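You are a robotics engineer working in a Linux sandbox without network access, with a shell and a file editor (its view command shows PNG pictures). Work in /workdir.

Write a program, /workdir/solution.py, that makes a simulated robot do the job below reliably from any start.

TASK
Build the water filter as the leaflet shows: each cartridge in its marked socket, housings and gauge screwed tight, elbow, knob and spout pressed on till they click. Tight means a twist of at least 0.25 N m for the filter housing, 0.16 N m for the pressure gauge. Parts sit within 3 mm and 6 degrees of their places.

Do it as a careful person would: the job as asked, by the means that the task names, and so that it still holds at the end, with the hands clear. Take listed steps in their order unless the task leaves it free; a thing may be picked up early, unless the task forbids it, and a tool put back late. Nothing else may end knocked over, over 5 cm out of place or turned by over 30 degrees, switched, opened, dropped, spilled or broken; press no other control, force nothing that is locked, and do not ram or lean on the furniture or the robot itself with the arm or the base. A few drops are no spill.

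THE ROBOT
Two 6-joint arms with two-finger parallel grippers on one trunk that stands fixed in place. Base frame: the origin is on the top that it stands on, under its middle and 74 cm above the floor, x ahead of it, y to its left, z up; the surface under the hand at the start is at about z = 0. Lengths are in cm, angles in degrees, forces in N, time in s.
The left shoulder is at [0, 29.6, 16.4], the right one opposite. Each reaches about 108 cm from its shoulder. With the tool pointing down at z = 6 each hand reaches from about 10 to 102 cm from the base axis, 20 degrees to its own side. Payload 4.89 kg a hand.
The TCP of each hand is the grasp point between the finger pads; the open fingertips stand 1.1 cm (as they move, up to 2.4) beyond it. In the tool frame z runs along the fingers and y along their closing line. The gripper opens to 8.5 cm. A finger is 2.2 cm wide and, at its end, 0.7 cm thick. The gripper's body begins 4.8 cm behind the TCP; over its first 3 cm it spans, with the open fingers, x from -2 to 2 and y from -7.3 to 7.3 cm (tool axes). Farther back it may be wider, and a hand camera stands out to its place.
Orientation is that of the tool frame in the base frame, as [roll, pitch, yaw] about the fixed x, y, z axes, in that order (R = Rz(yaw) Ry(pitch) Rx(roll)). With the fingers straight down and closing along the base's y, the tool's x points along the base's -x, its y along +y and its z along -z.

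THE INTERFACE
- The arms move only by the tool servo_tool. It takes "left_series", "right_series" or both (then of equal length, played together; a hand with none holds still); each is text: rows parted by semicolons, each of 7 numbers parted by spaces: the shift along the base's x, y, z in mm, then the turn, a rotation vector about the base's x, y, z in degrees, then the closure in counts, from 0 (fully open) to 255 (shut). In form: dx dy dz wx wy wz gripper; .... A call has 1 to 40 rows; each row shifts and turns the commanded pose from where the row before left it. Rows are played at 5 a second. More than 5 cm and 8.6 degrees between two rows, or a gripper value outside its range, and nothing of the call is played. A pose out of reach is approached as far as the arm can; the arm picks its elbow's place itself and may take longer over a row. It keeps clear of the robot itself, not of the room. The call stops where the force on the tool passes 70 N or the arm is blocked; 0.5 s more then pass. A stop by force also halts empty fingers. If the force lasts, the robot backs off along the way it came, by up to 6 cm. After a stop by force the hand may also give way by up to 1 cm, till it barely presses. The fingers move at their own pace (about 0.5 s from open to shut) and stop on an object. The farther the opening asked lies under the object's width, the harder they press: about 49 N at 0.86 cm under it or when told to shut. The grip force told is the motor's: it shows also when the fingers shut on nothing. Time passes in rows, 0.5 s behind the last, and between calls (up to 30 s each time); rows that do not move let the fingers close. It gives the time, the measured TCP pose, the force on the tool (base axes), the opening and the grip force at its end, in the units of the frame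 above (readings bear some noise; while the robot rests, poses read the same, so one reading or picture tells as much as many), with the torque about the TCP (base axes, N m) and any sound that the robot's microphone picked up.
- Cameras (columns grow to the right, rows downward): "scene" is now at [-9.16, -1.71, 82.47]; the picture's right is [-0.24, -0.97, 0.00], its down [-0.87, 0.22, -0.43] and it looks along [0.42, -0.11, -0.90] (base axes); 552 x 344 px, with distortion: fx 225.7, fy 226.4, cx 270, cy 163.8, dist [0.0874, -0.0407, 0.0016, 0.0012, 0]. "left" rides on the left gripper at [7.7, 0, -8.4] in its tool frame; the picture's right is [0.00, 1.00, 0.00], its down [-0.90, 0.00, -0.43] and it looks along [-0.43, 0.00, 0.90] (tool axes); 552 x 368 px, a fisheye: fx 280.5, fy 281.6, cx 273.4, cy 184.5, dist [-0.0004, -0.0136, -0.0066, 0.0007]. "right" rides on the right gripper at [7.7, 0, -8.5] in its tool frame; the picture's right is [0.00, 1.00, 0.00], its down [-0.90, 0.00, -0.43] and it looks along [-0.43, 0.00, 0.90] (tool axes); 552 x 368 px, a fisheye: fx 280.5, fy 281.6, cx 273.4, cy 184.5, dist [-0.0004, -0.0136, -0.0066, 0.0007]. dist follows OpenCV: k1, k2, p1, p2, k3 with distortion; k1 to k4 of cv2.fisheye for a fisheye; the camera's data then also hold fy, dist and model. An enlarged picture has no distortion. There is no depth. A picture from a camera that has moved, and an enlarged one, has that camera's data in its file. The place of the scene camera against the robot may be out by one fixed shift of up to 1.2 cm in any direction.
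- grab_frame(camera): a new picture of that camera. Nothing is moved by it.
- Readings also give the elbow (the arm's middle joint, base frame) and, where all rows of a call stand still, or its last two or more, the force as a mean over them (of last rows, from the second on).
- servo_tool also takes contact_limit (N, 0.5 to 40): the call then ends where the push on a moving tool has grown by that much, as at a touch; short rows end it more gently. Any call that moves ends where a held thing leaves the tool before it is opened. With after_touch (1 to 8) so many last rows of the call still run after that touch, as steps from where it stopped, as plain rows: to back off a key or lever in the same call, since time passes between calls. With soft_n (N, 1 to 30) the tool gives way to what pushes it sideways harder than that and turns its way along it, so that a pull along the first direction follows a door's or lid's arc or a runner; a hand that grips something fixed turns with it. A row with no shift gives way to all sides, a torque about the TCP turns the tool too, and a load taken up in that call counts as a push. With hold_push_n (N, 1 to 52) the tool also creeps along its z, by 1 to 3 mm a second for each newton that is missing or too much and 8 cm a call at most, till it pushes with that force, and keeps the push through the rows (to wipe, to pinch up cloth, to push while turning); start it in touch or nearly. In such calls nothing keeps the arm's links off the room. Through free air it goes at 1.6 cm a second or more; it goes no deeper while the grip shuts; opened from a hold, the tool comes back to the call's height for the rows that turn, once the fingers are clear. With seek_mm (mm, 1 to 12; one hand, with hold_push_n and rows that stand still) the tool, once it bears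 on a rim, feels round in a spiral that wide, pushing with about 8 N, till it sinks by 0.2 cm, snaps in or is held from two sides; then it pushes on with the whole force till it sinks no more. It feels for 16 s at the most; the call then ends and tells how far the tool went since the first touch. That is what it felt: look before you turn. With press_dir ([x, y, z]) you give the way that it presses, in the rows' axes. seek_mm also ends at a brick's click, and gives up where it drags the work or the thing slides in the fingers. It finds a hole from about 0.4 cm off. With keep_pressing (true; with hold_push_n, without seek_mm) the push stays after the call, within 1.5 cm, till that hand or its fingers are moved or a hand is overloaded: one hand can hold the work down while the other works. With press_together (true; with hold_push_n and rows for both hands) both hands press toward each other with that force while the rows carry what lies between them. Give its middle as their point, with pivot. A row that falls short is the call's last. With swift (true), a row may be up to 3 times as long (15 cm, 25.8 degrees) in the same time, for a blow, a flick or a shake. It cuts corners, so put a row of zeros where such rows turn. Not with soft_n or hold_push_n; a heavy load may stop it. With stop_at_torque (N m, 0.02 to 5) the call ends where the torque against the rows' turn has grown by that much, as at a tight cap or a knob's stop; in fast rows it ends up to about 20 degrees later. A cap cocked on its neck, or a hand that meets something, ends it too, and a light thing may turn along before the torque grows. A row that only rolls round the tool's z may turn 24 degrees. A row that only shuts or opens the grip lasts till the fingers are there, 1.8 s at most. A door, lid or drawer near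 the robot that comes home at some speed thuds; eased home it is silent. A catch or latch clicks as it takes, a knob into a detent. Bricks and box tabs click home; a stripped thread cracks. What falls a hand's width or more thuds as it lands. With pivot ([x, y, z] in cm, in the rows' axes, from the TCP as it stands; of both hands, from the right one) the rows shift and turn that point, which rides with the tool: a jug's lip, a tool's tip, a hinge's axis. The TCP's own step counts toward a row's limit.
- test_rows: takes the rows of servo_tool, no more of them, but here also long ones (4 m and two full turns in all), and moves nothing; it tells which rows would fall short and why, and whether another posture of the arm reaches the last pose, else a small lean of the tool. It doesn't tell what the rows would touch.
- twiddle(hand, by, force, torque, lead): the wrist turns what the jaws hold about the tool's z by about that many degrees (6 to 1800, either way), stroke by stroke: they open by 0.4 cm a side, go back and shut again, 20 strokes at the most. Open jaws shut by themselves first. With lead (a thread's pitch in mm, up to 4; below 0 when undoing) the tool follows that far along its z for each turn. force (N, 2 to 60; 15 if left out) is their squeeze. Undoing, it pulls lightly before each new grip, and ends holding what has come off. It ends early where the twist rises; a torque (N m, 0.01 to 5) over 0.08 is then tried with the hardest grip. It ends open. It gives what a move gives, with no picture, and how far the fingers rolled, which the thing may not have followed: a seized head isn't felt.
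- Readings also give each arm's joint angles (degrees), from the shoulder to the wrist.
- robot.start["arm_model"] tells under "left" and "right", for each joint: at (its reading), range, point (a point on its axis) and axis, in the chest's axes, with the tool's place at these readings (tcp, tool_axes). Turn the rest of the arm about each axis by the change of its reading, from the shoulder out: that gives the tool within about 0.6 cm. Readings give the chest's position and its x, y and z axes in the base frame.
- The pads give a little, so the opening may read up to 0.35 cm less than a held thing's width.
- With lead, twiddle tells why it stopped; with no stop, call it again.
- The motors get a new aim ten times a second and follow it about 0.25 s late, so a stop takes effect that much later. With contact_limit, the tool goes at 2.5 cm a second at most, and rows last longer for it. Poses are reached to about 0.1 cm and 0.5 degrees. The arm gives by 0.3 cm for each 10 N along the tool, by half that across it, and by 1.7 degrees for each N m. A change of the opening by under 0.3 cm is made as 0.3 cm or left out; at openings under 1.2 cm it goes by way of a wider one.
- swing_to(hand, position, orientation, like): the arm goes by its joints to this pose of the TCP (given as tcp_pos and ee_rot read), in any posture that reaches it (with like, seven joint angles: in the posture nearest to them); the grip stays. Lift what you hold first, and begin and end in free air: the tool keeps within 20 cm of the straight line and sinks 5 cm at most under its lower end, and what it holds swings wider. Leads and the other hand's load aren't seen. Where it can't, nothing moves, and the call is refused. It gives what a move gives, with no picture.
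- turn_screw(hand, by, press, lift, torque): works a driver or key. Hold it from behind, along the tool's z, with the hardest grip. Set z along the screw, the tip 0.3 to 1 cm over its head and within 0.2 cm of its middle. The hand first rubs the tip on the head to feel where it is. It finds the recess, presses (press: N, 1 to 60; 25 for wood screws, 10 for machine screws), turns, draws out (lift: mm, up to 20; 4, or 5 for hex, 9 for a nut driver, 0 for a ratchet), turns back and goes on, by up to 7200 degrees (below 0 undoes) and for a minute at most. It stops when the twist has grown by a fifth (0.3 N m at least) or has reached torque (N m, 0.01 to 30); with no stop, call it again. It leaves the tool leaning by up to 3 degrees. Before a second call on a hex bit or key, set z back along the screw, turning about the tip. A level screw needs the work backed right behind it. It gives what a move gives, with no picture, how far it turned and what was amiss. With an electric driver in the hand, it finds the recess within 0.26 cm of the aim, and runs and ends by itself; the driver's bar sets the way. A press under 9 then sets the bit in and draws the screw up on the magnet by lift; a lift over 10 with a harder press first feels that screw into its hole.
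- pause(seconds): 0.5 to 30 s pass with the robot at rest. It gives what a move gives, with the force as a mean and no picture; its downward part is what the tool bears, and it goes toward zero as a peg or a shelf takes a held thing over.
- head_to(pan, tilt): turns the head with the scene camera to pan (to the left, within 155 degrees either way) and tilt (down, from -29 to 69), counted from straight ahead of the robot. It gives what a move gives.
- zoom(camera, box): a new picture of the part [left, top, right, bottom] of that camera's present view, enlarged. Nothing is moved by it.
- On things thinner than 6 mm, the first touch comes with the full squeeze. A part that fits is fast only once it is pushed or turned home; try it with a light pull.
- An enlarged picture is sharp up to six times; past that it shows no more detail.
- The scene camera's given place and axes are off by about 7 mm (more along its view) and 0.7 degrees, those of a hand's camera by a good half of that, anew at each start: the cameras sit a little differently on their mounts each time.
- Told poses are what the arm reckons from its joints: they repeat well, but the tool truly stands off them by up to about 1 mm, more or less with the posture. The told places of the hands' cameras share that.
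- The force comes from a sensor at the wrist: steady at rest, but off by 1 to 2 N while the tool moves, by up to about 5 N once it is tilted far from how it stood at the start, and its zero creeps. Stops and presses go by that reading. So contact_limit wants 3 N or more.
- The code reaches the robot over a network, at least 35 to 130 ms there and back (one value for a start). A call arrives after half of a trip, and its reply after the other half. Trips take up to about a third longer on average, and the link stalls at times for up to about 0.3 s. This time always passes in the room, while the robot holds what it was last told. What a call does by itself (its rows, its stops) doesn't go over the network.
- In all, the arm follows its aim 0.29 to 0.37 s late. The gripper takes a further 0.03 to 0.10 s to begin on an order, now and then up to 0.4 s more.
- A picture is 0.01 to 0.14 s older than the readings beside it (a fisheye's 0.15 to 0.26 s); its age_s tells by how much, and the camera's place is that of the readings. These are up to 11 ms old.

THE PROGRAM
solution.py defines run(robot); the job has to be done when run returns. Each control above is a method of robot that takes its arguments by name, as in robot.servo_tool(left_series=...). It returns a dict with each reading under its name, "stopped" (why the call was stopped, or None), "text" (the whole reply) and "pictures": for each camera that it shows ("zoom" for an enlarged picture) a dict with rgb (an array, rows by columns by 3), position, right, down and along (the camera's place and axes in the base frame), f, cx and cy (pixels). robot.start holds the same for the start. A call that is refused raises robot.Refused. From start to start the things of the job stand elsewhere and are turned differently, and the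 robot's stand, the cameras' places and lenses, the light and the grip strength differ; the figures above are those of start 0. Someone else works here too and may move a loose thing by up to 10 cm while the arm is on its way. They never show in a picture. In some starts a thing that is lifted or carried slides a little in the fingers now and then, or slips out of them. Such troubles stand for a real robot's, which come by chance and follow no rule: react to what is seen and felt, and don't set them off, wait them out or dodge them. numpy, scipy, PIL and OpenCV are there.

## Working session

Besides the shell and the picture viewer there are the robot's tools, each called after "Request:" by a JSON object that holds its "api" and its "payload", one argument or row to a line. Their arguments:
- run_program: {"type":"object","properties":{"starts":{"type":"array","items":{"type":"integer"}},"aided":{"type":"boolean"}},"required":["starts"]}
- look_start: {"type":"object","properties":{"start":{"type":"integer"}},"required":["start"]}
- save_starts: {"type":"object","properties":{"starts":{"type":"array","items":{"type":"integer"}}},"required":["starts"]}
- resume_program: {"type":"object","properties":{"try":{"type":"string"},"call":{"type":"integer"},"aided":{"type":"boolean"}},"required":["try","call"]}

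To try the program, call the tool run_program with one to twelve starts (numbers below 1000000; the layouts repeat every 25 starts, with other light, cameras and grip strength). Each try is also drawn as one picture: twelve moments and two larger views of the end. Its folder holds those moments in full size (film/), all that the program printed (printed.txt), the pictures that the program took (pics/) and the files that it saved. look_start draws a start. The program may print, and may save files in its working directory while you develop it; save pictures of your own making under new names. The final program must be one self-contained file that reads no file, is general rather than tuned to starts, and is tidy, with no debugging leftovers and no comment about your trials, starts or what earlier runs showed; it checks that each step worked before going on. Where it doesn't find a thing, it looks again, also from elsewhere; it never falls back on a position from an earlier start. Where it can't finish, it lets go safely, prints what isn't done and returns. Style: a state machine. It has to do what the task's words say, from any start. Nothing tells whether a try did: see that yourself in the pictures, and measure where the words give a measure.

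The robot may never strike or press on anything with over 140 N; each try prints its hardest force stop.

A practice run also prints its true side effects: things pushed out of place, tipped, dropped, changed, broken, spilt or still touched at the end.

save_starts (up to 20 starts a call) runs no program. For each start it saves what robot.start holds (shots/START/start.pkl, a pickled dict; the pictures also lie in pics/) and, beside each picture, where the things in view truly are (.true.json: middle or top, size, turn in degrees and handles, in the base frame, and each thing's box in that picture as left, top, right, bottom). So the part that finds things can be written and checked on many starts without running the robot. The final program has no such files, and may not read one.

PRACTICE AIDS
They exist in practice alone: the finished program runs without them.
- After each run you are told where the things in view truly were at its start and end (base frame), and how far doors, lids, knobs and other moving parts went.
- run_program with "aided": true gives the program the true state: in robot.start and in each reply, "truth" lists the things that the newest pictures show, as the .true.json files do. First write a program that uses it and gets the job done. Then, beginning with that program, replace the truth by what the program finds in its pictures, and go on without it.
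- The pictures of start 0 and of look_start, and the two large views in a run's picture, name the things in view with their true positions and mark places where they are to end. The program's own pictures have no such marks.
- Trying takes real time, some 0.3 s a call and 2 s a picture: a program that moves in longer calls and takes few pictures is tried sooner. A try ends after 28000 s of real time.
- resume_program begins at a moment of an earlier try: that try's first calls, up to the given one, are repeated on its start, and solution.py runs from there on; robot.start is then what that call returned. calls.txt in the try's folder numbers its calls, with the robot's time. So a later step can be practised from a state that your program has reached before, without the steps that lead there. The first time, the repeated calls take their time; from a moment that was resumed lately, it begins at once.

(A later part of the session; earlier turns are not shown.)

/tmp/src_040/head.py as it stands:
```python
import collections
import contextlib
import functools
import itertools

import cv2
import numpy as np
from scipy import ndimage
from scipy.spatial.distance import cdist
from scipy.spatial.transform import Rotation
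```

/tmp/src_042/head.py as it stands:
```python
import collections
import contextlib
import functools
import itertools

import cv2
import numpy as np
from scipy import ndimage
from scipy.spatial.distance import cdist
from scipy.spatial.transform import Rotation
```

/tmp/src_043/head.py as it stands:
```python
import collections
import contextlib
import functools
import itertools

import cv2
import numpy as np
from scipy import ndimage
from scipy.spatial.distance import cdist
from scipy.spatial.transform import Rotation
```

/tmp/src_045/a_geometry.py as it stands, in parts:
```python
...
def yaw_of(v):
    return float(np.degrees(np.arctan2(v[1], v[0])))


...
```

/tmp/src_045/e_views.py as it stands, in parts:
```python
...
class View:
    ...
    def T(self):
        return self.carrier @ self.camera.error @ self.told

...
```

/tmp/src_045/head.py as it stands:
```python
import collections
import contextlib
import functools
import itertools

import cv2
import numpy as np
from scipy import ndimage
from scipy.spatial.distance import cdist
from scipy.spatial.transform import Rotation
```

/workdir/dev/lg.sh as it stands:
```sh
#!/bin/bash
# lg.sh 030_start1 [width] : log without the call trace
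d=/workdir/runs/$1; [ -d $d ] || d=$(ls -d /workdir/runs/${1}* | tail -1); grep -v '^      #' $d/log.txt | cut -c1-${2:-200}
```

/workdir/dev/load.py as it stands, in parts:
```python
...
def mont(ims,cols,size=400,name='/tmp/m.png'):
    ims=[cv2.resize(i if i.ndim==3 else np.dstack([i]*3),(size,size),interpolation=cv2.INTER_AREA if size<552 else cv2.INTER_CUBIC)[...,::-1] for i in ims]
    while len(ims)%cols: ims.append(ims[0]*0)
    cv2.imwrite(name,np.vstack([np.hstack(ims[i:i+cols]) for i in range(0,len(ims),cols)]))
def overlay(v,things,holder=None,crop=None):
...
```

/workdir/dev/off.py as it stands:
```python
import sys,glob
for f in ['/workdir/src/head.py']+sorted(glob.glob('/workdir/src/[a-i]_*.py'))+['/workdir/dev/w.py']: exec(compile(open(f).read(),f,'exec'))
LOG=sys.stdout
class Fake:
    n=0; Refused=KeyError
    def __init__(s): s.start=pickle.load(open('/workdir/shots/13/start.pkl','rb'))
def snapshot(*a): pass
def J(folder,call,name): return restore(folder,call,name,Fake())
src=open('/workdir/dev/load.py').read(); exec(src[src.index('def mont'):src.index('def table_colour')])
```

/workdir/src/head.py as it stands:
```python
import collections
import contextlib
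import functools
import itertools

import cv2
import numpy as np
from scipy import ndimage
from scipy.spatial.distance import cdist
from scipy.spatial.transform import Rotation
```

```bash
cd /workdir; s(){ dev/lg.sh $1 190 | grep -v "find " | awk "/ $2\$/{on=1} / $3\$/{on=0} on" | grep -v "^NEXT" | cut -c1-175; echo; }; s 045_start162 elbow gauge; s 045_start165 elbow gauge | tail -14;  dev/lg.sh 045_start162 170 | grep -v "find " | tail -48 | grep -vE "anchor|follow" | cut -c1-130
```

```text
LOCATE #729 t1508 cpu162 elbow
    follow #731 elbow 0.72 views 1 at [ 28.48 -51.81   0.87] moved [ 0.01 -0.08 -0.  ] [-0.1 -0.  -0.2] 
PICK #731 t1514 cpu162 elbow
    pick #731 right side lean 12 on True
    follow #735 elbow 0.76 views 1 at [ 28.49 -51.75   0.89] moved [0.01 0.06 0.02] [-0.2  0.  -0. ] 
    follow #735 elbow 0.80 views 2 at [ 28.48 -51.75   0.93] moved [-0.01 -0.    0.04] [-0. -0.  0.] 
PASS_OVER #741 t1537 cpu164 elbow
    meeting #741 lean 22 at [43.78 18.69 16.9 ]
    weigh_up #746 0.68 views 2 in-hand change [ 0.   -0.01 -0.03] [-0.6  0.4  0. ] foot [43.78 18.57 16.91] 
    weigh_up #749 0.68 views 2 in-hand change [ 0.03  0.01 -0.08] [ 2.4 -2.3  0.4] foot [43.78 18.52 16.99] 
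CARRY #756 t1566 cpu166 elbow
AIM #759 t1582 cpu167 elbow
    anchor #761 0.76 moved [ 0.06  0.11 -0.  ] [-0.  -0.  -0.5] nudges ['[ 0.   -0.01 -0.02]', '[-0.01 -0.01  0.03]'] 
    weigh_up #763 0.63 views 2 in-hand change [0.26 0.03 0.07] [ 0.8 -0.4 -5.6] foot [45.59  1.41 12.67] 
    anchor #770 0.69 moved [-0.03 -0.   -0.  ] [-0.   0.  -0.3] nudges ['[ 0.06 -0.02 -0.07]', '[0.04 0.01 0.03]'] 
    weigh_up #772 0.62 views 2 in-hand change [-0.01 -0.01  0.02] [-0.1  1.  -0.2] foot [45.99  1.49  6.51] 
INSERT #773 t1593 cpu169 elbow
    push #775 9 N foot 4.56 (entered 5.50 home 4.50) click False
    push #776 22 N foot 4.55 (entered 5.50 home 4.50) click False
    push #777 35 N foot 4.41 (entered 5.50 home 4.50) click False
PRESS #782 t1608 cpu169 elbow
    push #786 50 N foot 4.45 (entered 5.50 home 4.50) click True
    lift_off #790 high -0.08
TICK_OFF #790 t1623 cpu169 elbow

AIM #781 t1642 cpu151 elbow
    anchor #783 0.77 moved [-0.11  0.18 -0.  ] [-0.   0.   0.1] nudges ['[-0.04 -0.01  0.  ]', '[ 0.05 -0.    0.  ]'] 
    weigh_up #785 0.71 views 2 in-hand change [ 0.08 -0.01 -0.1 ] [-0.8 -0.3  0.1] foot [36.94  5.66 12.69] 
    anchor #792 0.72 moved [0.08 0.17 0.  ] [-0. -0.  0.] nudges ['[ 0.01  0.03 -0.01]', '[ 0.01  0.07 -0.01]'] 
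    weigh_up #794 0.72 views 2 in-hand change [-0.04 -0.02 -0.  ] [-0.2 -0.1 -0. ] foot [36.8   5.87  6.55] 
INSERT #795 t1654 cpu154 elbow
    push #797 9 N foot 5.04 (entered 5.50 home 4.50) click False
    push #798 22 N foot 4.61 (entered 5.50 home 4.50) click False
    push #799 35 N foot 4.37 (entered 5.50 home 4.50) click False
PRESS #804 t1668 cpu154 elbow
    push #812 50 N foot 4.48 (entered 5.50 home 4.50) click True
    lift_off #816 high -0.09
TICK_OFF #816 t1698 cpu155 elbow

    weigh_up #1029 0.67 views 2 in-hand change [ 0.2  -0.02  0.07] [ 0.3  1.  -0.2] foot [24.23  0.59  6.19] 
    weigh_up #1034 0.66 views 2 in-hand change [ 0.01 -0.02  0.  ] [-0.   0.1 -0.2] foot [24.45  0.89  6.26] 
INSERT #1035 t2067 cpu192 spout
    push #1037 9 N foot 5.07 (entered 5.20 home 3.90) click False
    push #1038 22 N foot 5.09 (entered 5.20 home 3.90) click False
    push #1039 35 N foot 5.05 (entered 5.20 home 3.90) click False
    push #1040 50 N foot 5.00 (entered 5.20 home 3.90) click False
PRESS #1044 t2082 cpu192 spout
    push #1048 20 N foot 4.80 (entered 5.20 home 3.90) click False
    lift_off #1051 high -0.19
  !! Setback("the spout doesn't go home") [('press', 2403)]
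RECOVER #1051 t2094 cpu192 spout
INSPECT #1056 t2099 cpu194 spout
    lift_off #1061 high -0.11
PRESS #1061 t2110 cpu194 spout
    push #1065 20 N foot 3.87 (entered 5.20 home 3.90) click False
    lift_off #1069 high -0.26
  !! Setback("the spout doesn't go home") [('press', 2403)]
RECOVER #1069 t2123 cpu194 spout
INSPECT #1071 t2125 cpu196 spout
    lift_off #1075 high -0.13
PRESS #1075 t2135 cpu196 spout
    push #1081 20 N foot 3.87 (entered 5.20 home 3.90) click False
    lift_off #1084 high -0.27
  !! Setback("the spout doesn't go home") [('press', 2403)]
RECOVER #1084 t2149 cpu196 spout
LOCATE #1086 t2151 cpu198 spout
PICK #1088 t2155 cpu199 spout
    pick #1088 left top lean 12 on True
CARRY #1098 t2177 cpu200 spout
AIM #1100 t2181 cpu201 spout
    weigh_up #1104 0.73 views 2 in-hand change [-0.18  0.14 -0.6 ] [-0.2  1.3 -0.3] foot [24.37  0.69 12.91] 
    weigh_up #1111 0.73 views 2 in-hand change [ 0.16 -0.15  0.06] [ 0.4  0.4 -0. ] foot [24.34  0.48  6.15] 
INSERT #1112 t2192 cpu204 spout
    push #1114 9 N foot 3.97 (entered 5.20 home 3.90) click False
    push #1115 22 N foot 3.86 (entered 5.20 home 3.90) click True
INSPECT #1120 t2206 cpu204 spout
    lift_off #1125 high -0.22
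TICK_OFF #1125 t2220 cpu204 spout
NEXT_STEP #1126 t2221 cpu204 
FINISH #1126 t2221 cpu204 
```

```bash
cd /workdir; export OMP_NUM_THREADS=1 OPENBLAS_NUM_THREADS=1; grep -E '^ +#(77[3-9]|78[0-9]|790|103[5-9]|104[0-8]) ' runs/045_start162/log.txt | cut -c1-190; grep -E '^ +#(79[5-9]|80[0-2]) ' runs/045_start165/log.txt | cut -c1-160; cat > /tmp/a.py <<'E'
exec(open('/workdir/dev/off.py').read())
job=J('045_start162',773,'insert'); p=job.part
print([(v.call,v.camera.name) for v in job.recent], yaw_of(p.T[:3,0]), yaw_of(job.eyes.base.T[:3,0]))
j0=J('045_start162',756,'carry')
mont([overlay(v,[p]) for v in job.recent[-2:]]+[job.recent[-4].rgb]+[v.rgb for v in job.recent[-2:]]+[j0.recent[-1].rgb],3)
E
python3 /tmp/a.py
```

```text
      #773 l n2 [47.34, 1.43, 10.0] [-178.5, -21.0, 175.8] F [0.8, 1.8, 0.7] T [-0.3, 0.05, 0.15] g 2.01 48.1 
      #774 l n17 contac=3.5 [47.35, 1.42, 8.38] [-178.4, -21.0, 175.8] F [0.3, 1.2, 1.3] T [-0.25, -0.01, 0.13] g 2.01 48.2 ['stopped in row 17 (left hand): touch the tool got']
      #775 l n6 hold_p=9 [47.36, 1.4, 8.36] [-178.4, -21.0, 175.8] F [-1.0, 1.3, 8.1] T [-0.23, 0.09, 0.12] g 2.01 48.1 
      #776 l n6 hold_p=22 [47.39, 1.37, 8.34] [-178.4, -21.4, 175.7] F [-4.1, 3.1, 21.3] T [-0.19, 0.31, 0.12] g 2.01 48.2 
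      #777 l n6 hold_p=35 [47.44, 1.39, 8.2] [-178.3, -21.5, 175.7] F [-4.0, 3.3, 32.6] T [-0.23, 0.4, 0.13] g 2.01 47.5 
      #778 l n1 [47.44, 1.39, 8.21] [-178.3, -21.6, 175.6] F [-2.7, 2.5, 11.2] T [-0.25, 0.11, 0.13] g 2.01 47.7 
      #779 l n1 [47.43, 1.42, 8.22] [-177.8, -21.5, 175.4] F [-1.1, 1.8, 3.8] T [-0.23, 0.04, 0.1] g 2.01 47.3 
      #780 l n1 [47.44, 1.44, 8.23] [-177.5, -22.0, 175.8] F [0.0, 1.7, 0.8] T [-0.21, -0.05, 0.11] g 2.01 47.0 
      #781 l n1 [47.37, 1.43, 8.19] [-177.1, -21.8, 175.6] F [0.5, 1.3, 0.1] T [-0.23, 0.04, 0.12] g 3.03 0.0 
      #782 l n5 [48.87, 1.58, 11.85] [-176.9, -22.1, 175.6] F [0.5, 1.6, -0.2] T [-0.27, 0.06, 0.12] g 3.03 0.0 
      #783 l n1 [48.88, 1.58, 11.87] [-176.8, -22.1, 175.6] F [0.5, 1.6, 0.0] T [-0.27, 0.04, 0.12] g 0.0 42.4 
      #784 l n16 [45.96, 1.4, 11.81] [-179.7, 0.0, -149.7] F [0.8, 1.1, 0.3] T [-0.19, 0.11, 0.05] g 0.0 41.8 
      #785 l n14 contac=4 [45.98, 1.36, 9.96] [-179.7, -0.1, -149.7] F [0.4, 1.8, 1.5] T [-0.3, 0.03, 0.05] g 0.0 41.6 ['stopped in row 12 (left hand): touch the tool got']
      #786 l n8 hold_p=50 [46.04, 1.36, 9.81] [-179.5, 0.3, -149.7] F [-7.8, 10.5, 50.3] T [-0.09, 0.3, 0.09] g 0.0 46.9 ['heard: snap']
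      #787 l n1 [46.04, 1.4, 9.83] [-179.3, -0.4, -149.6] F [1.8, -0.3, 13.7] T [-0.33, -0.15, 0.07] g 0.0 46.4 
      #788 l n1 [45.96, 1.48, 9.83] [-179.2, -0.6, -149.7] F [3.6, 0.3, 6.5] T [-0.28, 0.03, 0.01] g 0.0 42.4 
      #789 l n1 [45.93, 1.48, 9.84] [-179.4, -0.7, -149.6] F [2.7, 2.7, 3.1] T [-0.26, 0.07, 0.03] g 0.0 42.3 
      #790 l n3 [45.88, 1.44, 12.21] [-179.9, -0.1, -149.6] F [0.4, 2.4, -0.7] T [-0.4, 0.05, 0.02] g 0.0 42.0 
      #1035 r n2 [24.63, 0.85, 13.87] [179.2, 1.1, -177.9] F [0.2, -0.1, -0.3] T [0.0, 0.04, 0.01] g 0.87 56.8 
      #1036 r n19 contac=3.5 [24.64, 0.84, 13.09] [179.2, 1.1, -177.9] F [-0.2, -0.2, 0.4] T [0.0, 0.02, 0.01] g 0.87 56.5 ['stopped in row 10 (right hand): touch the tool got']
      #1037 r n6 hold_p=9 [24.66, 0.87, 13.08] [179.3, 0.9, -177.9] F [-1.3, -1.9, 9.9] T [-0.15, 0.19, 0.01] g 0.87 56.2 
      #1038 r n6 hold_p=22 [24.69, 0.93, 13.1] [179.6, 0.7, -177.9] F [-2.9, -3.7, 22.6] T [-0.4, 0.36, 0.02] g 0.87 56.5 
      #1039 r n6 hold_p=35 [24.77, 0.94, 13.06] [179.4, 0.7, -177.9] F [-3.1, -3.8, 35.1] T [-0.36, 0.45, 0.01] g 0.87 56.8 
      #1040 r n6 hold_p=50 [24.83, 1.06, 13.01] [179.5, 1.2, -177.9] F [-2.0, -3.5, 48.0] T [-0.6, 0.38, 0.0] g 0.93 56.4 
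      #1041 r n1 [24.8, 0.95, 13.03] [179.3, 1.4, -177.9] F [4.4, 2.6, 12.6] T [0.1, -0.15, 0.01] g 0.87 56.6 
      #1042 r n1 [24.68, 0.8, 12.81] [179.9, 0.6, -177.9] F [0.5, -0.9, 0.8] T [-0.02, 0.08, 0.0] g 0.87 56.9 
      #1043 r n1 [24.67, 0.8, 12.81] [179.9, 0.6, -177.9] F [0.2, -0.3, 0.5] T [0.03, 0.05, 0.0] g 1.83 0.1 
      #1044 r n7 [24.56, 0.81, 19.14] [179.9, 0.6, -177.9] F [0.0, -0.3, -0.8] T [0.05, 0.03, -0.01] g 1.83 0.1 
      #1045 r n1 [24.56, 0.81, 19.15] [179.9, 0.6, -177.9] F [0.1, -0.6, -0.7] T [0.08, 0.03, -0.01] g 0.0 45.5 
      #1046 r n2 [22.28, 0.81, 18.36] [-179.9, 0.2, 179.9] F [0.4, -0.2, -0.4] T [0.05, 0.07, -0.01] g 0.0 45.5 
      #1047 r n15 contac=4 [22.34, 0.83, 16.08] [-179.9, 0.2, 179.9] F [0.4, 0.0, 1.1] T [-0.01, 0.06, 0.01] g 0.0 45.5 ['stopped in row 14 (right hand): touch the tool got']
      #1048 r n8 hold_p=20 [22.27, 0.94, 15.98] [179.9, 0.1, 179.8] F [-3.5, -0.5, 20.5] T [-0.14, 0.29, -0.03] g 0.0 45.7 
      #795 r n2 [36.94, 7.11, 9.87] [-179.2, -22.6, -96.1] F [-0.6, 0.6, -0.7] T [-0.13, -0.03, 0.03] g 2.0 43.1 
      #796 r n16 contac=3.5 [36.96, 7.16, 9.26] [-179.2, -22.6, -96.1] F [-0.7, -0.2, 0.1] T [-0.11, -0.03, 0.02] g 2.0 43.3 ['stopped in row 8 (right hand): to
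      #797 r n6 hold_p=9 [36.89, 7.13, 8.74] [-179.2, -22.6, -96.1] F [-0.8, 0.0, -0.9] T [-0.08, -0.09, 0.04] g 2.0 43.0 
      #798 r n6 hold_p=22 [36.98, 7.22, 8.3] [-179.1, -23.1, -96.2] F [-1.8, -4.4, 23.0] T [-0.44, 0.09, -0.01] g 2.0 43.3 
      #799 r n6 hold_p=35 [37.0, 7.24, 8.06] [-179.0, -23.3, -96.2] F [-3.0, -6.1, 31.5] T [-0.61, 0.09, 0.0] g 2.0 44.1 
      #800 r n1 [36.96, 7.25, 8.08] [-178.8, -23.5, -96.2] F [-0.5, -2.0, 9.4] T [-0.25, -0.07, 0.03] g 2.0 42.9 
      #801 r n1 [36.98, 7.22, 8.15] [-179.1, -23.7, -96.0] F [-0.7, -1.4, 3.8] T [-0.24, -0.03, 0.01] g 2.0 43.0 
      #802 r n1 [36.97, 7.21, 8.16] [-179.1, -23.6, -96.0] F [0.7, -0.7, 1.4] T [-0.12, -0.16, 0.07] g 2.0 43.1 
[(760, 'left'), (761, 'right'), (762, 'left'), (763, 'right'), (769, 'left'), (770, 'right'), (771, 'left'), (772, 'right')] 2.0030244856963417 -178.42191639407037
```

View /tmp/m.png

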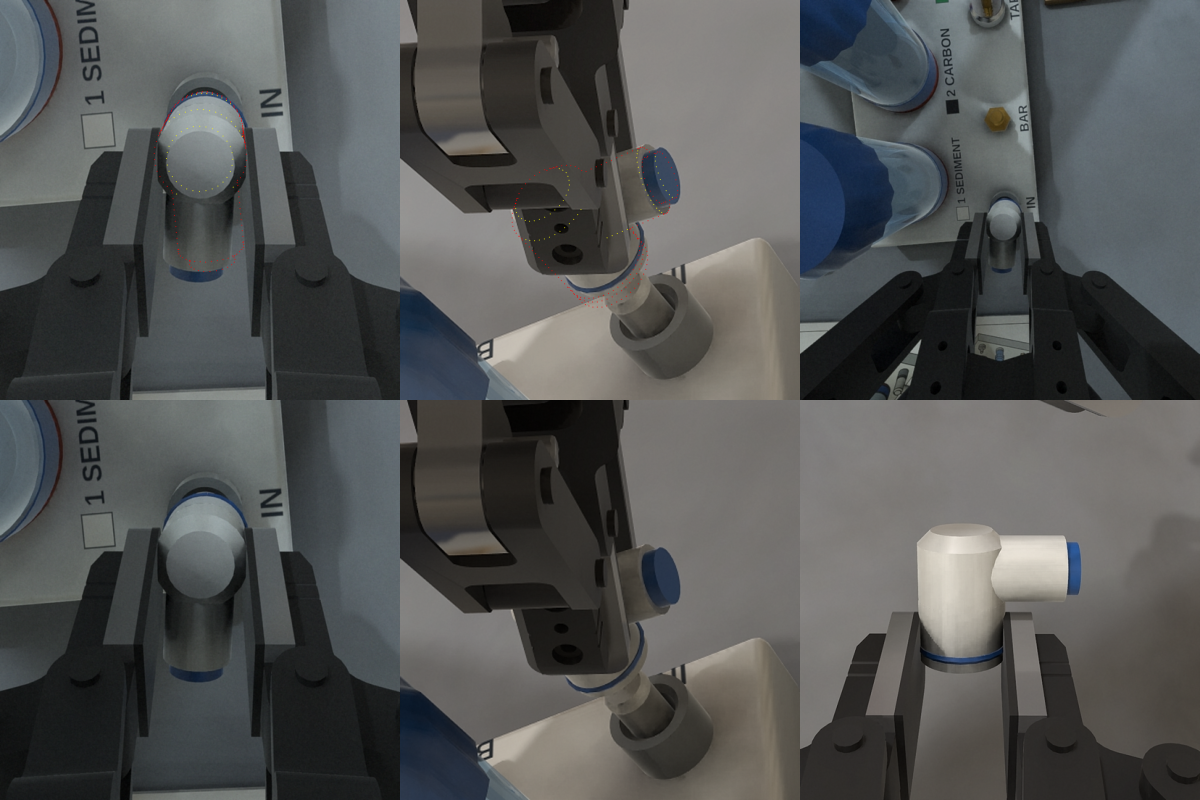

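```bash
cd /workdir; ls; wc -l src/*; diff -r src /tmp/src_045 && echo same
```

```text
__pycache__
dev
pics
runs
shots
solution.py
src
start0
tab.py
   101 src/a_geometry.py
   203 src/b_shapes.py
   115 src/b_z_parts.py
   162 src/c_arms.py
   389 src/d_motion.py
   188 src/e_views.py
   232 src/f_match.py
   258 src/g_grips.py
   338 src/h_eyes.py
    10 src/head.py
   560 src/i_job.py
  2556 total
same
```

```bash
cd /workdir; cat src/i_job*
```

```text
# ----------------------------------------------------------------------------
# The job: a state machine. Each state does its part, checks it and gives the next state.
# ----------------------------------------------------------------------------
DOWN = [0, 0, -1]
TRIES = 20  # setbacks within one step before the robot gives up


class Job:
    def __init__(self, robot):
        self.rig = Rig(robot)
        self.eyes = Eyes(self.rig)
        self.planner = Planner(self.rig)
        self.steps = list(STEPS)
        self.setbacks = 0
        self.fast = False  # whether the part of this step was felt or heard to be fast
        self.part = self.hand = self.grip = self.watcher = None
        self.side_views = []
        self.shifted = []  # the things that were to be put out of the way
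        self.unloaded = np.zeros(3)

    def run(self):
        state = self.check_shoulders
        while state:
            try:
                state = state()
            except (Setback, self.rig.robot.Refused) as trouble:
                print("setback:", trouble)
                self.setbacks += 1
                state = self.recover if self.setbacks < TRIES else self.give_up

    @property
    def step(self):
        return self.steps[0]

    def loose(self, kind):
        return [thing for thing in self.rig.standing(self.eyes.mounted) if thing.kind == kind]

    # --- getting to know the table ---
    def check_shoulders(self):
        self.rig.floor = UNSEEN_FLOOR
        for hand in HANDS:
            self.eyes.check_shoulder(hand)
        return self.survey

    def survey(self):
        rig, eyes = self.rig, self.eyes
        views = eyes.overview(all_round(24) if self.setbacks else -EZ)
        tall, rig.things = [thing for thing in rig.things if thing.doubt], []
        found = eyes.discover("base", views, TABLE, 1, 0.1)
        eyes.discover("leaflet", views, BACK, 1, 0.0)
        rig.things += tall
        if not found:
            raise Setback("the base isn't to be seen")
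        base, rig.floor = found[0][1], TRAVEL_FLOOR + 1
        if not eyes.calibrate(base, views):
            raise Setback("neither hand's camera makes out the base")
        for thing in filter(rig.cramps, tall):
            views += eyes.look(thing.centre, 24, 30, all_round(36), skip=[thing])
        eyes.base, rig.things, rig.floor = base, [base], TRAVEL_FLOOR
        found = eyes.discover("leaflet", views, BACK, 1, 0.0)
        for kind, count in eyes.missing().items():
            found += eyes.discover(kind, views, TABLE, count, 0.1)
        eyes.make_sure([thing for score, thing in found if score < 0.5 and thing.kind not in FURNITURE], tall)
        return self.next_step

    def search(self):
        """Looks for all that isn't accounted for: round where it was, then all over the table."""
        eyes = self.eyes
        for views, spots in eyes.sweeps():
            eyes.take_stock(views)
            for kind, count in eyes.missing().items():
                if kind in FURNITURE:
                    eyes.discover(kind, views, spots, count, 0.4)
                else:
                    eyes.discover(kind, views, spots, count, 0.2, eyes.examine, tumbled=True)
            if not eyes.missing():
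                break
        eyes.lost.clear()
        if not self.loose(self.step.kind):
            print(f"no {self.step.kind} is to be found")
            return self.give_up
        return self.next_step

    # --- fetching a part ---
    def next_step(self):
        rig, eyes = self.rig, self.eyes
        self.part, self.fast = None, False
        if not self.steps:
            return self.finish
        if self.setbacks >= TRIES:
            return self.give_up
        if eyes.lost or not self.loose(self.step.kind):
            return self.search
        for thing in filter(rig.cramps, rig.standing([*eyes.mounted, *self.shifted])):
            if thing.kind in TALL and self.planner.pick(thing):
                self.part = thing
                self.shifted.append(thing)
                return self.locate
        eyes.calibrate(eyes.base)
        self.part = min(self.loose(self.step.kind), key=lambda thing: norm(thing.centre - eyes.base.centre))
        return self.locate

    def locate(self):
        self.side_views = self.eyes.examine(self.part)
        if not self.side_views:
            raise Setback(f"the {self.part.kind} isn't where it was")
        return self.pick

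    def pick(self):
        rig, part = self.rig, self.part
        choice = self.planner.pick(part, self.step if part.kind == self.step.kind else None, self.eyes.base)
        if not choice:
            return self.make_room
        self.hand, self.grip, part.T, leads_on = choice
        self.planner.tried[self.hand, self.grip] += 1
        hand, away = self.hand, -(part.T @ self.grip.T)[:3, 2]
        rig.jaws(hand, self.grip.opening)
        rig.approach(hand, part.T @ self.grip.T, away)
        rig.feel(hand, shifted(part.T @ self.grip.T, 5 * away))
        view = self.eyes.cameras[hand].view(part.centre, 2 * part.shape.reach + 4)
        if self.eyes.follow(part, [view], 0.4) < LIKELY or self.eyes.follow(part, self.side_views + [view], 0.3) < LIKELY:
            raise Setback(f"the {part.kind} isn't where it was")
        self.grasp(hand, self.grip)
        rig.hold(hand, part, self.grip)
        if rig.feel(hand, shifted(rig.tool(hand), 2 * EZ), 0.4, 7):
            self.let_go()
            raise Setback(f"the {part.kind} is stuck")
        rig.withdraw(hand, unit(away + EZ))
        return self.onward() if leads_on else self.set_aside

    def make_room(self):
        """Turns to the loose part that is nearest to one that can't be taken, to get it out of the way."""
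        rig, part = self.rig, self.part
        others = [thing for thing in rig.standing([part, *self.eyes.mounted, *self.shifted]) if thing.kind not in FURNITURE]
        for thing in sorted(others, key=lambda thing: thing.distance(part.centre[None])[0]):
            if (thing.kind == part.kind or thing.distance(part.centre[None])[0] < 12) and self.planner.pick(thing):
                self.part = thing
                self.shifted.append(thing)
                return self.locate
        return self.draw_clear

    def draw_clear(self):
        """Draws a part away from what it lies against, with the fingertips astride it."""
        rig, part = self.rig, self.part
        choice = self.planner.drag(part)
        if not choice:
            raise Setback(f"neither hand can take the {part.kind}")
        hand, gap, goal, shift = choice
        away = -goal[:3, 2]
        rig.jaws(hand, gap)
        rig.approach(hand, goal, away)
        rig.feel(hand, shifted(goal, away))
        rig.feel(hand, shifted(goal, -0.5 * away), 0.1, 5)
        start = rig.tool(hand)
        rig.feel(hand, shifted(start, shift), 0.4, 15)
        part.T, part.doubt = shifted(part.T, difference(start, rig.tool(hand))[0] * [1, 1, 0]), 2.0
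        rig.line(hand, shifted(rig.tool(hand), 2 * away), 0.4)
        rig.withdraw(hand, away)
        self.setbacks += 1
        return self.next_step

    def onward(self):
        return self.carry if self.grip.way == "top" and self.mount_plan()[0] < np.inf else self.pass_over

    def askew(self):
        """Whether the part has slid or swung too far between the fingers to be mounted from this hold."""
        shift, turn = difference(np.eye(4), self.rig.load[self.hand][1] @ self.grip.T)
        return norm(shift) > 1.8 or norm(turn) > 22

    def weigh_up(self, views, spread):
        self.eyes.weigh_up(self.hand, views, spread)
        if self.askew():
            raise Setback(f"the {self.part.kind} has slid in the {self.hand} hand")

    def grasp(self, hand, grip):
        """Feels its way in to the part from close by, and shuts on it."""
        rig, goal = self.rig, self.part.T @ grip.T
        inward, self.unloaded = goal[:3, 2], rig.force(hand)
        deeper = 0.3 * (self.part.kind == "gasket")  # down to what it lies on
        touched = rig.line(hand, shifted(goal, -3.5 * inward), 0.5)["stopped"] or rig.feel(hand, shifted(goal, -inward), 0.4, 4)
        touched = touched or rig.feel(hand, shifted(goal, deeper * inward), 0.1, 3.5)
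        if touched:
            rig.ease(hand, self.unloaded)
        if (goal - rig.tool(hand))[:3, 3] @ inward > 0.3:
            raise Setback(f"the {hand} hand met something on its way to the {self.part.kind}")
        rig.jaws(hand, grip.squeeze)
        if not rig.holds(hand, grip):
            raise Setback(f"the {hand} hand has no proper hold on the {self.part.kind}")

    def mount_plan(self):
        in_hand = self.rig.load[self.hand][1]
        return self.planner.mount(self.hand, self.part, inv(in_hand), self.grip.opening, self.step, self.eyes.base)

    def pass_over(self):
        rig, eyes, part = self.rig, self.eyes, self.part
        giver, taker = self.hand, OTHER[self.hand]
        meeting = self.planner.meeting(giver, self.grip, self.step, eyes.base)
        if not meeting:
            return self.set_aside
        taken, place = meeting
        rig.make_way(giver, rig.arms[giver].solve(place @ inv(rig.load[giver][1])))
        rig.travel(giver, place @ inv(rig.load[giver][1]))
        rig.jaws(taker, taken.opening)
        rig.travel(taker, part.T @ taken.T @ pose(-STANDOFF * EZ))
        for spread, back in ((0.8, 4.5), (0.3, 3.5)):
            self.weigh_up([camera.view(part.centre, 2 * part.shape.reach + 4) for camera in eyes.cameras.values()], spread)
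            rig.line(taker, part.T @ taken.T @ pose(-back * EZ), 1.0)
        self.grasp(taker, taken)
        rig.load[giver] = None
        rig.hold(taker, part, taken)
        rig.jaws(giver, self.grip.opening)
        self.hand, self.grip = taker, taken
        rig.line(giver, rig.tool(giver) @ pose(-STANDOFF * EZ), 1.0)
        return self.carry

    def set_aside(self):
        """Puts the part down on open table, to be taken afresh."""
        rig, hand, part = self.rig, self.hand, self.part
        place = self.planner.resting_place(hand, self.grip.opening)
        goal = place @ inv(rig.load[hand][1])
        rig.approach(hand, shifted(goal, 0.5 * EZ), EZ)
        self.unloaded = rig.force(hand)
        if not rig.feel(hand, shifted(goal, 1.5 * EZ)):
            rig.feel(hand, shifted(goal, -1.5 * EZ), 0.2, 3.5)
        self.let_go()
        part.T = rests(part.kind, part.T, [])[0]
        rig.withdraw(hand, -rig.tool(hand)[:3, 2], 4.0)
        self.setbacks += part.kind == self.step.kind
        return self.next_step

    # --- mounting it ---
    def over_seat(self, height):
        """The tool's pose at which the held part stands straight over its seat, with its foot at a height."""
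        seat = self.step.seat(self.eyes.base, height)
        if self.part.shape.round:
            seat[:3, :3] = rot_between(self.part.T[:3, 2], EZ) @ self.part.T[:3, :3]
        return seat @ inv(self.rig.load[self.hand][1])

    def carry(self):
        rig, eyes, hand, step = self.rig, self.eyes, self.hand, self.step
        cost, spin = self.mount_plan()
        if cost == np.inf:
            raise Setback(f"the {hand} hand can't bring the {self.part.kind} to its seat")
        low = step.seat(eyes.base, step.rim + 1) @ spin @ inv(rig.load[hand][1])
        rig.approach(hand, low, EZ)
        self.watch([rig.joints(hand), rig.arms[hand].solve(low)])
        return self.aim

    def watch(self, others):
        """Brings the free hand's camera to where it sees the seat from the side, clear of the working arm's postures."""
        eyes, step = self.eyes, self.step
        own_side = yaw_of(self.rig.tool(self.hand)[:3, 0]) + 180
        wanted = [sight_line(own_side + turn, 55) for turn in (70, -70, 110, -110)]
        port = step.seat(eyes.base, step.rim + 0.5)[:3, 3]
        self.watcher = eyes.station(port, 24, wanted, (OTHER[self.hand],), skip=[eyes.base, *self.under()], others=others)

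    def under(self):
        """The parts that are already in the seat of this step."""
        seat = self.step.seat(self.eyes.base, 0)[:2, 3]
        return [thing for thing in self.eyes.mounted if norm(thing.T[:2, 3] - seat) < 1]

    def seat_views(self):
        seat = self.step.seat(self.eyes.base, self.step.home)[:3, 3]
        size = max(22, 2 * norm(self.part.centre - seat) + 12)
        cameras = [self.eyes.cameras[self.hand]] + [self.watcher] * bool(self.watcher)
        return [camera.view((seat + self.part.centre) / 2, size) for camera in cameras]

    def sight(self, spread):
        """Measures how the held part stands to the base."""
        views = self.seat_views()
        if self.eyes.anchor(views, spread) < GLIMPSED:
            raise Setback("the base isn't where it was")
        self.weigh_up([view.closer(self.part) for view in views], spread)

    def aim(self):
        rig, hand = self.rig, self.hand
        self.sight(0.9)
        rig.line(hand, self.over_seat(self.part.T[2, 3]), 1.0)
        for _ in range(4):
            goal = self.over_seat(self.step.rim + 1)
            if rig.feel(hand, goal):
                raise Setback(f"the {self.part.kind} met something above its seat")
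            rig.settle(hand, goal)
            self.sight(0.3)
            shift, turn = difference(self.part.T, self.over_seat(self.part.T[2, 3]) @ rig.load[hand][1])
            if norm(shift) < 0.2 and norm(turn) < 3:
                rig.settle(hand, self.over_seat(self.step.rim + 0.6))
                return self.insert
        raise Setback(f"the {self.part.kind} won't stay over its seat")

    def push(self, newtons, count=6, **options):
        return self.rig.stand(self.hand, count, hold_push_n=newtons, press_dir=DOWN, **options)

    def let_go(self):
        rig = self.rig
        rig.ease(self.hand, self.unloaded)
        rig.load[self.hand] = None
        rig.jaws(self.hand, max(self.grip.width + 1.0, 1.6))

    def insert(self):
        rig, hand, step = self.rig, self.hand, self.step
        self.unloaded, rig.clicked = rig.force(hand), False
        rig.feel(hand, self.over_seat(step.home - 0.2), 0.12, 3.5)
        for options in ({}, {}, {"seek_mm": 5}) if step.fastening != "strip down" else ():
            self.push(9, **options)
            if self.part.T[2, 3] < step.entered:
                break
        if self.part.T[2, 3] > step.entered:
            raise Setback(f"the {self.part.kind} doesn't go into its seat")
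        if step.fastening == "screw":
            self.start_thread()
        elif step.fastening != "strip down":
            for newtons in (22, 35, 50)[:3 if step.kind == "spout" else 2]:
                if not rig.clicked:
                    self.push(newtons)
        self.let_go()
        self.eyes.mounted.append(self.part)
        self.fast = step.fastening == "click" and rig.clicked
        self.clear_of_part()
        return self.inspect if self.fast else self.fastening()

    def fastening(self):
        return {"strip down": self.strip_down, "screw": self.screw}.get(self.step.fastening, self.press)

    def start_thread(self):
        """Gives the part its first turn in the grip that brought it."""
        rig, hand = self.rig, self.hand
        poses = np.array([turned(rig.tool(hand), -5 * k * EZ, self.part.T[:3, 3]) for k in range(1, 19)])
        Q = rig.arms[hand].solve(poses)
        rig.make_way(hand, Q, stay=True)
        good = (rig.room(hand, Q, self.grip.opening, None, [self.part]) > 0.4) & (np.abs(Q[:, 5] - rig.joints(hand)[5]) < 120)
        if good[0]:
            rig.play(hand, list(poses[:int(np.cumprod(good).sum())]), hold_push_n=9, press_dir=DOWN)

    def stand_over(self, point, gap):
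        """The hand, its poses all round and their costs for working on the part with the fingertips round a point."""
        point = point + fingertip(gap) * EZ
        self.hand, poses, costs = self.planner.upright(point, gap, (self.hand, OTHER[self.hand]), [self.part, self.eyes.base])
        return poses, costs + np.abs(self.rig.arms[self.hand].solve(poses)[:, 5] - self.rig.joints(self.hand)[5]) / 10

    def come_down(self, goal, gap, above):
        """Brings the empty hand, at an opening, to a little above a pose."""
        rig, hand = self.rig, self.hand
        rig.jaws(hand, gap)
        rig.travel(hand, shifted(goal, above * EZ))
        rig.settle(hand, shifted(goal, above * EZ))
        self.unloaded = rig.force(hand)

    def clear_of_part(self):
        """Draws the open hand straight back, till its fingers are above the part."""
        rig, hand = self.rig, self.hand
        top = apply(self.part.T, self.part.shape.skin)[:, 2].max()
        away = -rig.tool(hand)[:3, 2]
        rig.line(hand, shifted(rig.tool(hand), max(top + 4.5 - rig.tool(hand)[2, 3], 0) / away[2] * away), 1.0)

    def strip_down(self):
        """Strips the gasket down its collar with the fingertips, from two sides, as firmly as it takes."""
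        rig = self.rig
        poses, costs = self.stand_over(self.step.top(self.eyes.base), 5.3)
        first = int(np.argmin(np.nan_to_num(costs + np.roll(costs, -6), nan=np.inf)))
        for goal in (poses[first], poses[(first + 6) % 24]):
            for gap in (5.1, 5.45):
                self.come_down(goal, gap, 2.2)
                rig.feel(self.hand, shifted(goal, -0.4 * EZ), 0.2, 8)
                for newtons in (20, 35, 50):
                    if rig.tool(self.hand)[2, 3] > goal[2, 3] + 0.1:
                        self.push(newtons)
                if self.lift_off(goal) < 0.2:
                    break
            else:
                raise Setback("the gasket doesn't go down its collar")
        self.fast = True
        return self.inspect

    def lift_off(self, goal):
        """Takes the fingertips off the part. Gives how far above a pose they stood."""
        rig, hand = self.rig, self.hand
        high = rig.tool(hand)[2, 3] - goal[2, 3]
        rig.ease(hand, self.unloaded)
        rig.line(hand, shifted(goal, (max(high, 0) + 2.5) * EZ), 1.0)
        return high

    def touch_top(self):
        """Sets the shut fingertips on the part in its seat. Gives the pose they have there once it is home."""
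        rig, step = self.rig, self.step
        poses, costs = self.stand_over(step.top(self.eyes.base), 0.0)
        goal = poses[np.nanargmin(costs)]
        self.come_down(goal, 0.0, step.rim - step.home + 0.8)
        rig.feel(self.hand, shifted(goal, -0.8 * EZ), 0.2, 4)
        if not -0.5 < rig.tool(self.hand)[2, 3] - goal[2, 3] < step.entered - step.home + 0.15:
            self.lift_off(goal)
            self.eyes.forget(self.part)
            raise Setback(f"the {step.kind} isn't in its seat")
        return goal

    def press(self):
        """Presses the part home with the shut fingertips."""
        rig, step = self.rig, self.step
        goal = self.touch_top()
        self.push(50 if norm((goal - step.seat(self.eyes.base, 0))[:2, 3]) < 1 else 20, 8)
        for _ in range(2 * (step.fastening == "click" and step.kind != "spout")):
            if not rig.clicked:
                self.push(52, 12)
        if self.lift_off(goal) > 0.25 or (step.fastening == "click" and not rig.clicked):
            raise Setback(f"the {self.part.kind} doesn't go home")
        return self.tick_off

    def screw(self):
        """Turns the part stroke by stroke in a light grip, which slips before the thread can strip, till it is tight."""
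        rig, step = self.rig, self.step
        width, height, depth = HOLDS[step.kind]["top"]
        poses, costs = self.stand_over(step.seat(self.eyes.base, step.home + height - depth + 0.2)[:3, 3], width + 1.0)
        hand, rolls = self.hand, self.rig.arms[self.hand].solve(poses)[:, 5]
        runs = [np.cumprod([np.isfinite(costs[k - j]) and abs(rolls[k - j] - rolls[k]) < 170 for j in range(11)]).sum()
                for k in range(24)]
        first = int(np.argmax(runs - np.nan_to_num(costs) / 1000))
        start, stroke = poses[first], 15 * (runs[first] - 1)
        if stroke < 30:
            raise Setback(f"there is no room to turn the {step.kind}")
        rig.make_way(hand, rig.arms[hand].solve(poses[first - np.arange(runs[first])]))
        self.come_down(start, width + 1.0, 4.0)
        if rig.feel(hand, start, 0.4):
            raise Setback(f"the {hand} hand met something on its way to the {step.kind}")
        free = rig.torque(hand)[2]
        for _ in range(int(2200 / stroke)):
            rig.jaws(hand, width - 0.3)
            T = rig.aims[hand]
            turn = [turned(shifted(T, -0.1 * k / stroke * EZ), -k * EZ) for k in np.arange(7.5, stroke + 1, 7.5)]
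            if rig.play(hand, turn, stop_at_torque=0.8 * step.tight)["stopped"]:
                self.fast = self.tighten(free, turn[-1])
            else:  # a hand that is off the part's axis is dragged round it
                orbit = (rot(-stroke * EZ) - np.eye(3))[:2, :2]
                off = np.linalg.solve(orbit, (rig.tool(hand) - T)[:2, 3]) * min(stroke / 150, 1) ** 2
                start, rig.aims[hand] = shifted(start, -np.append(off, 0).clip(-0.1, 0.1)), turn[-1]
            rig.play(hand, [width + 1.0] + ([] if self.fast else between(rig.aims[hand], start, int(stroke / 22) + 1)))
            if self.fast:
                self.clear_of_part()
                return self.inspect
            rig.settle(hand, start)
        raise Setback(f"the {step.kind} doesn't come tight")

    def tighten(self, free, limit):
        """Creeps on in a firmer grip till the twist is well over what is asked. Tells whether it got there."""
        rig, hand = self.rig, self.hand
        rig.jaws(hand, HOLDS[self.step.kind]["top"][0] - 0.6)
        twists = [0.0]
        while len(twists) < 20 and difference(rig.tool(hand), limit)[1][2] < 8:
            rig.play(hand, [turned(rig.aims[hand], -1.2 * EZ)])
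            twists.append(rig.torque(hand)[2] - free)
            if min(twists[-2:]) > 1.4 * self.step.tight:
                return True
        return False

    def inspect(self):
        """Makes sure that the part is in its seat and, if it is to be fast by now, all the way down."""
        step, part = self.step, self.part
        part.T = step.seat(self.eyes.base, step.home)
        high = self.see_gasket() if step.kind == "gasket" else self.lift_off(self.touch_top())
        if not self.fast:
            return self.fastening()
        if high > 0.3:
            self.fast = False
            raise Setback(f"the {part.kind} isn't all the way down")
        return self.tick_off

    def see_gasket(self):
        """Looks from one side after another till the gasket shows round its collar. Gives how high it stands."""
        eyes, part = self.eyes, self.part
        self.rig.withdraw(self.hand, EZ)
        for wanted in (all_round(36), *[sight_line(side, 36) for side in (0, 120, 240)]):
            views = eyes.look(part.centre, 24, 24, wanted, (self.hand, OTHER[self.hand]), skip=[eyes.base, part])
            if views and eyes.anchor(views, 0.5) > GLIMPSED:
                score, shift = eyes.seating(part, [views[0].closer(part)])
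                if score > GLIMPSED and norm(shift[:2]) < 0.6:
                    return shift[2]
        eyes.forget(part)
        raise Setback("the gasket isn't round its collar")

    def tick_off(self):
        self.part.T = self.step.seat(self.eyes.base, self.step.home)
        self.rig.withdraw(self.hand, EZ)
        self.steps.pop(0)
        self.planner.tried.clear()
        self.setbacks = 0
        return self.next_step

    # --- when something has gone wrong ---
    def free(self, hand):
        """Gets a hand out into free air; it lets go of a part that is stuck."""
        rig = self.rig
        if rig.load[hand] and not rig.holds(hand, self.grip):
            rig.load[hand] = None
        if rig.room(hand, rig.joints(hand), floor=rig.floor, margin=-100)[0] > TRAVEL_ROOM:
            return
        if rig.load[hand] and rig.feel(hand, shifted(rig.tool(hand), 2 * EZ), 0.3, 8):
            self.let_go()
        if not rig.load[hand]:
            rig.jaws(hand, rig.gap(hand) + 1.0)
            rig.withdraw(hand, -rig.tool(hand)[:3, 2])
        rig.withdraw(hand, EZ)

    def recover(self):
        """Frees the hands, looks how things stand and takes up the step again from there."""
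        rig, eyes, part = self.rig, self.eyes, self.part
        for hand in sorted(HANDS, key=lambda hand: bool(rig.load[hand])):
            self.free(hand)
        held = any(rig.load.values())
        at_seat = eyes.base and part in rig.things and norm((part.T - self.step.seat(eyes.base, 0))[:2, 3]) < 1
        if part in rig.things and not held and not at_seat:
            eyes.forget(part)
        if rig.bumped or (part and part.kind in TALL and part not in rig.things):
            for hand in (hand for hand in HANDS if not rig.load[hand]):
                eyes.check_shoulder(hand)
            rig.bumped = False
        if not eyes.base:
            return self.survey
        if (held or at_seat) and not eyes.refind_base():
            self.park()
            if not eyes.refind_base():
                raise Setback("the base isn't to be seen")
        if held:
            return self.onward() if part.kind == self.step.kind and self.setbacks % 3 and not self.askew() else self.set_aside
        if not at_seat:
            return self.next_step
        eyes.mounted = [thing for thing in eyes.mounted if thing is not part]
        if self.setbacks % 3 == 0 and not self.fast and part.kind != "gasket":  # it is taken out and put in afresh
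            return self.locate
        eyes.mounted.append(part)
        return self.inspect

    def give_up(self):
        """Puts down what is held, clears the hands away and tells what is left undone."""
        for action in (*[functools.partial(self.free, hand) for hand in HANDS], self.set_aside, self.finish):
            try:
                if action != self.set_aside or any(self.rig.load.values()):
                    action()
            except (Setback, self.rig.robot.Refused) as trouble:
                print("setback:", trouble)
        print("not done:", ", ".join(step.kind for step in self.steps) or "parking the arms")
        return None

    def park(self):
        for hand in sorted(HANDS, key=lambda hand: self.rig.joints(hand)[0]):
            for joints in self.rig.parks(hand):
                with contextlib.suppress(NoWay):
                    self.rig.travel(hand, joints, polite=True)
                    break

    def finish(self):
        """Parks the arms, and turns the head back to the work."""
        self.park()
        if self.eyes.base:
            self.eyes.head.face(self.eyes.base.centre)
        return None


def run(robot):
    Job(robot).run()
```

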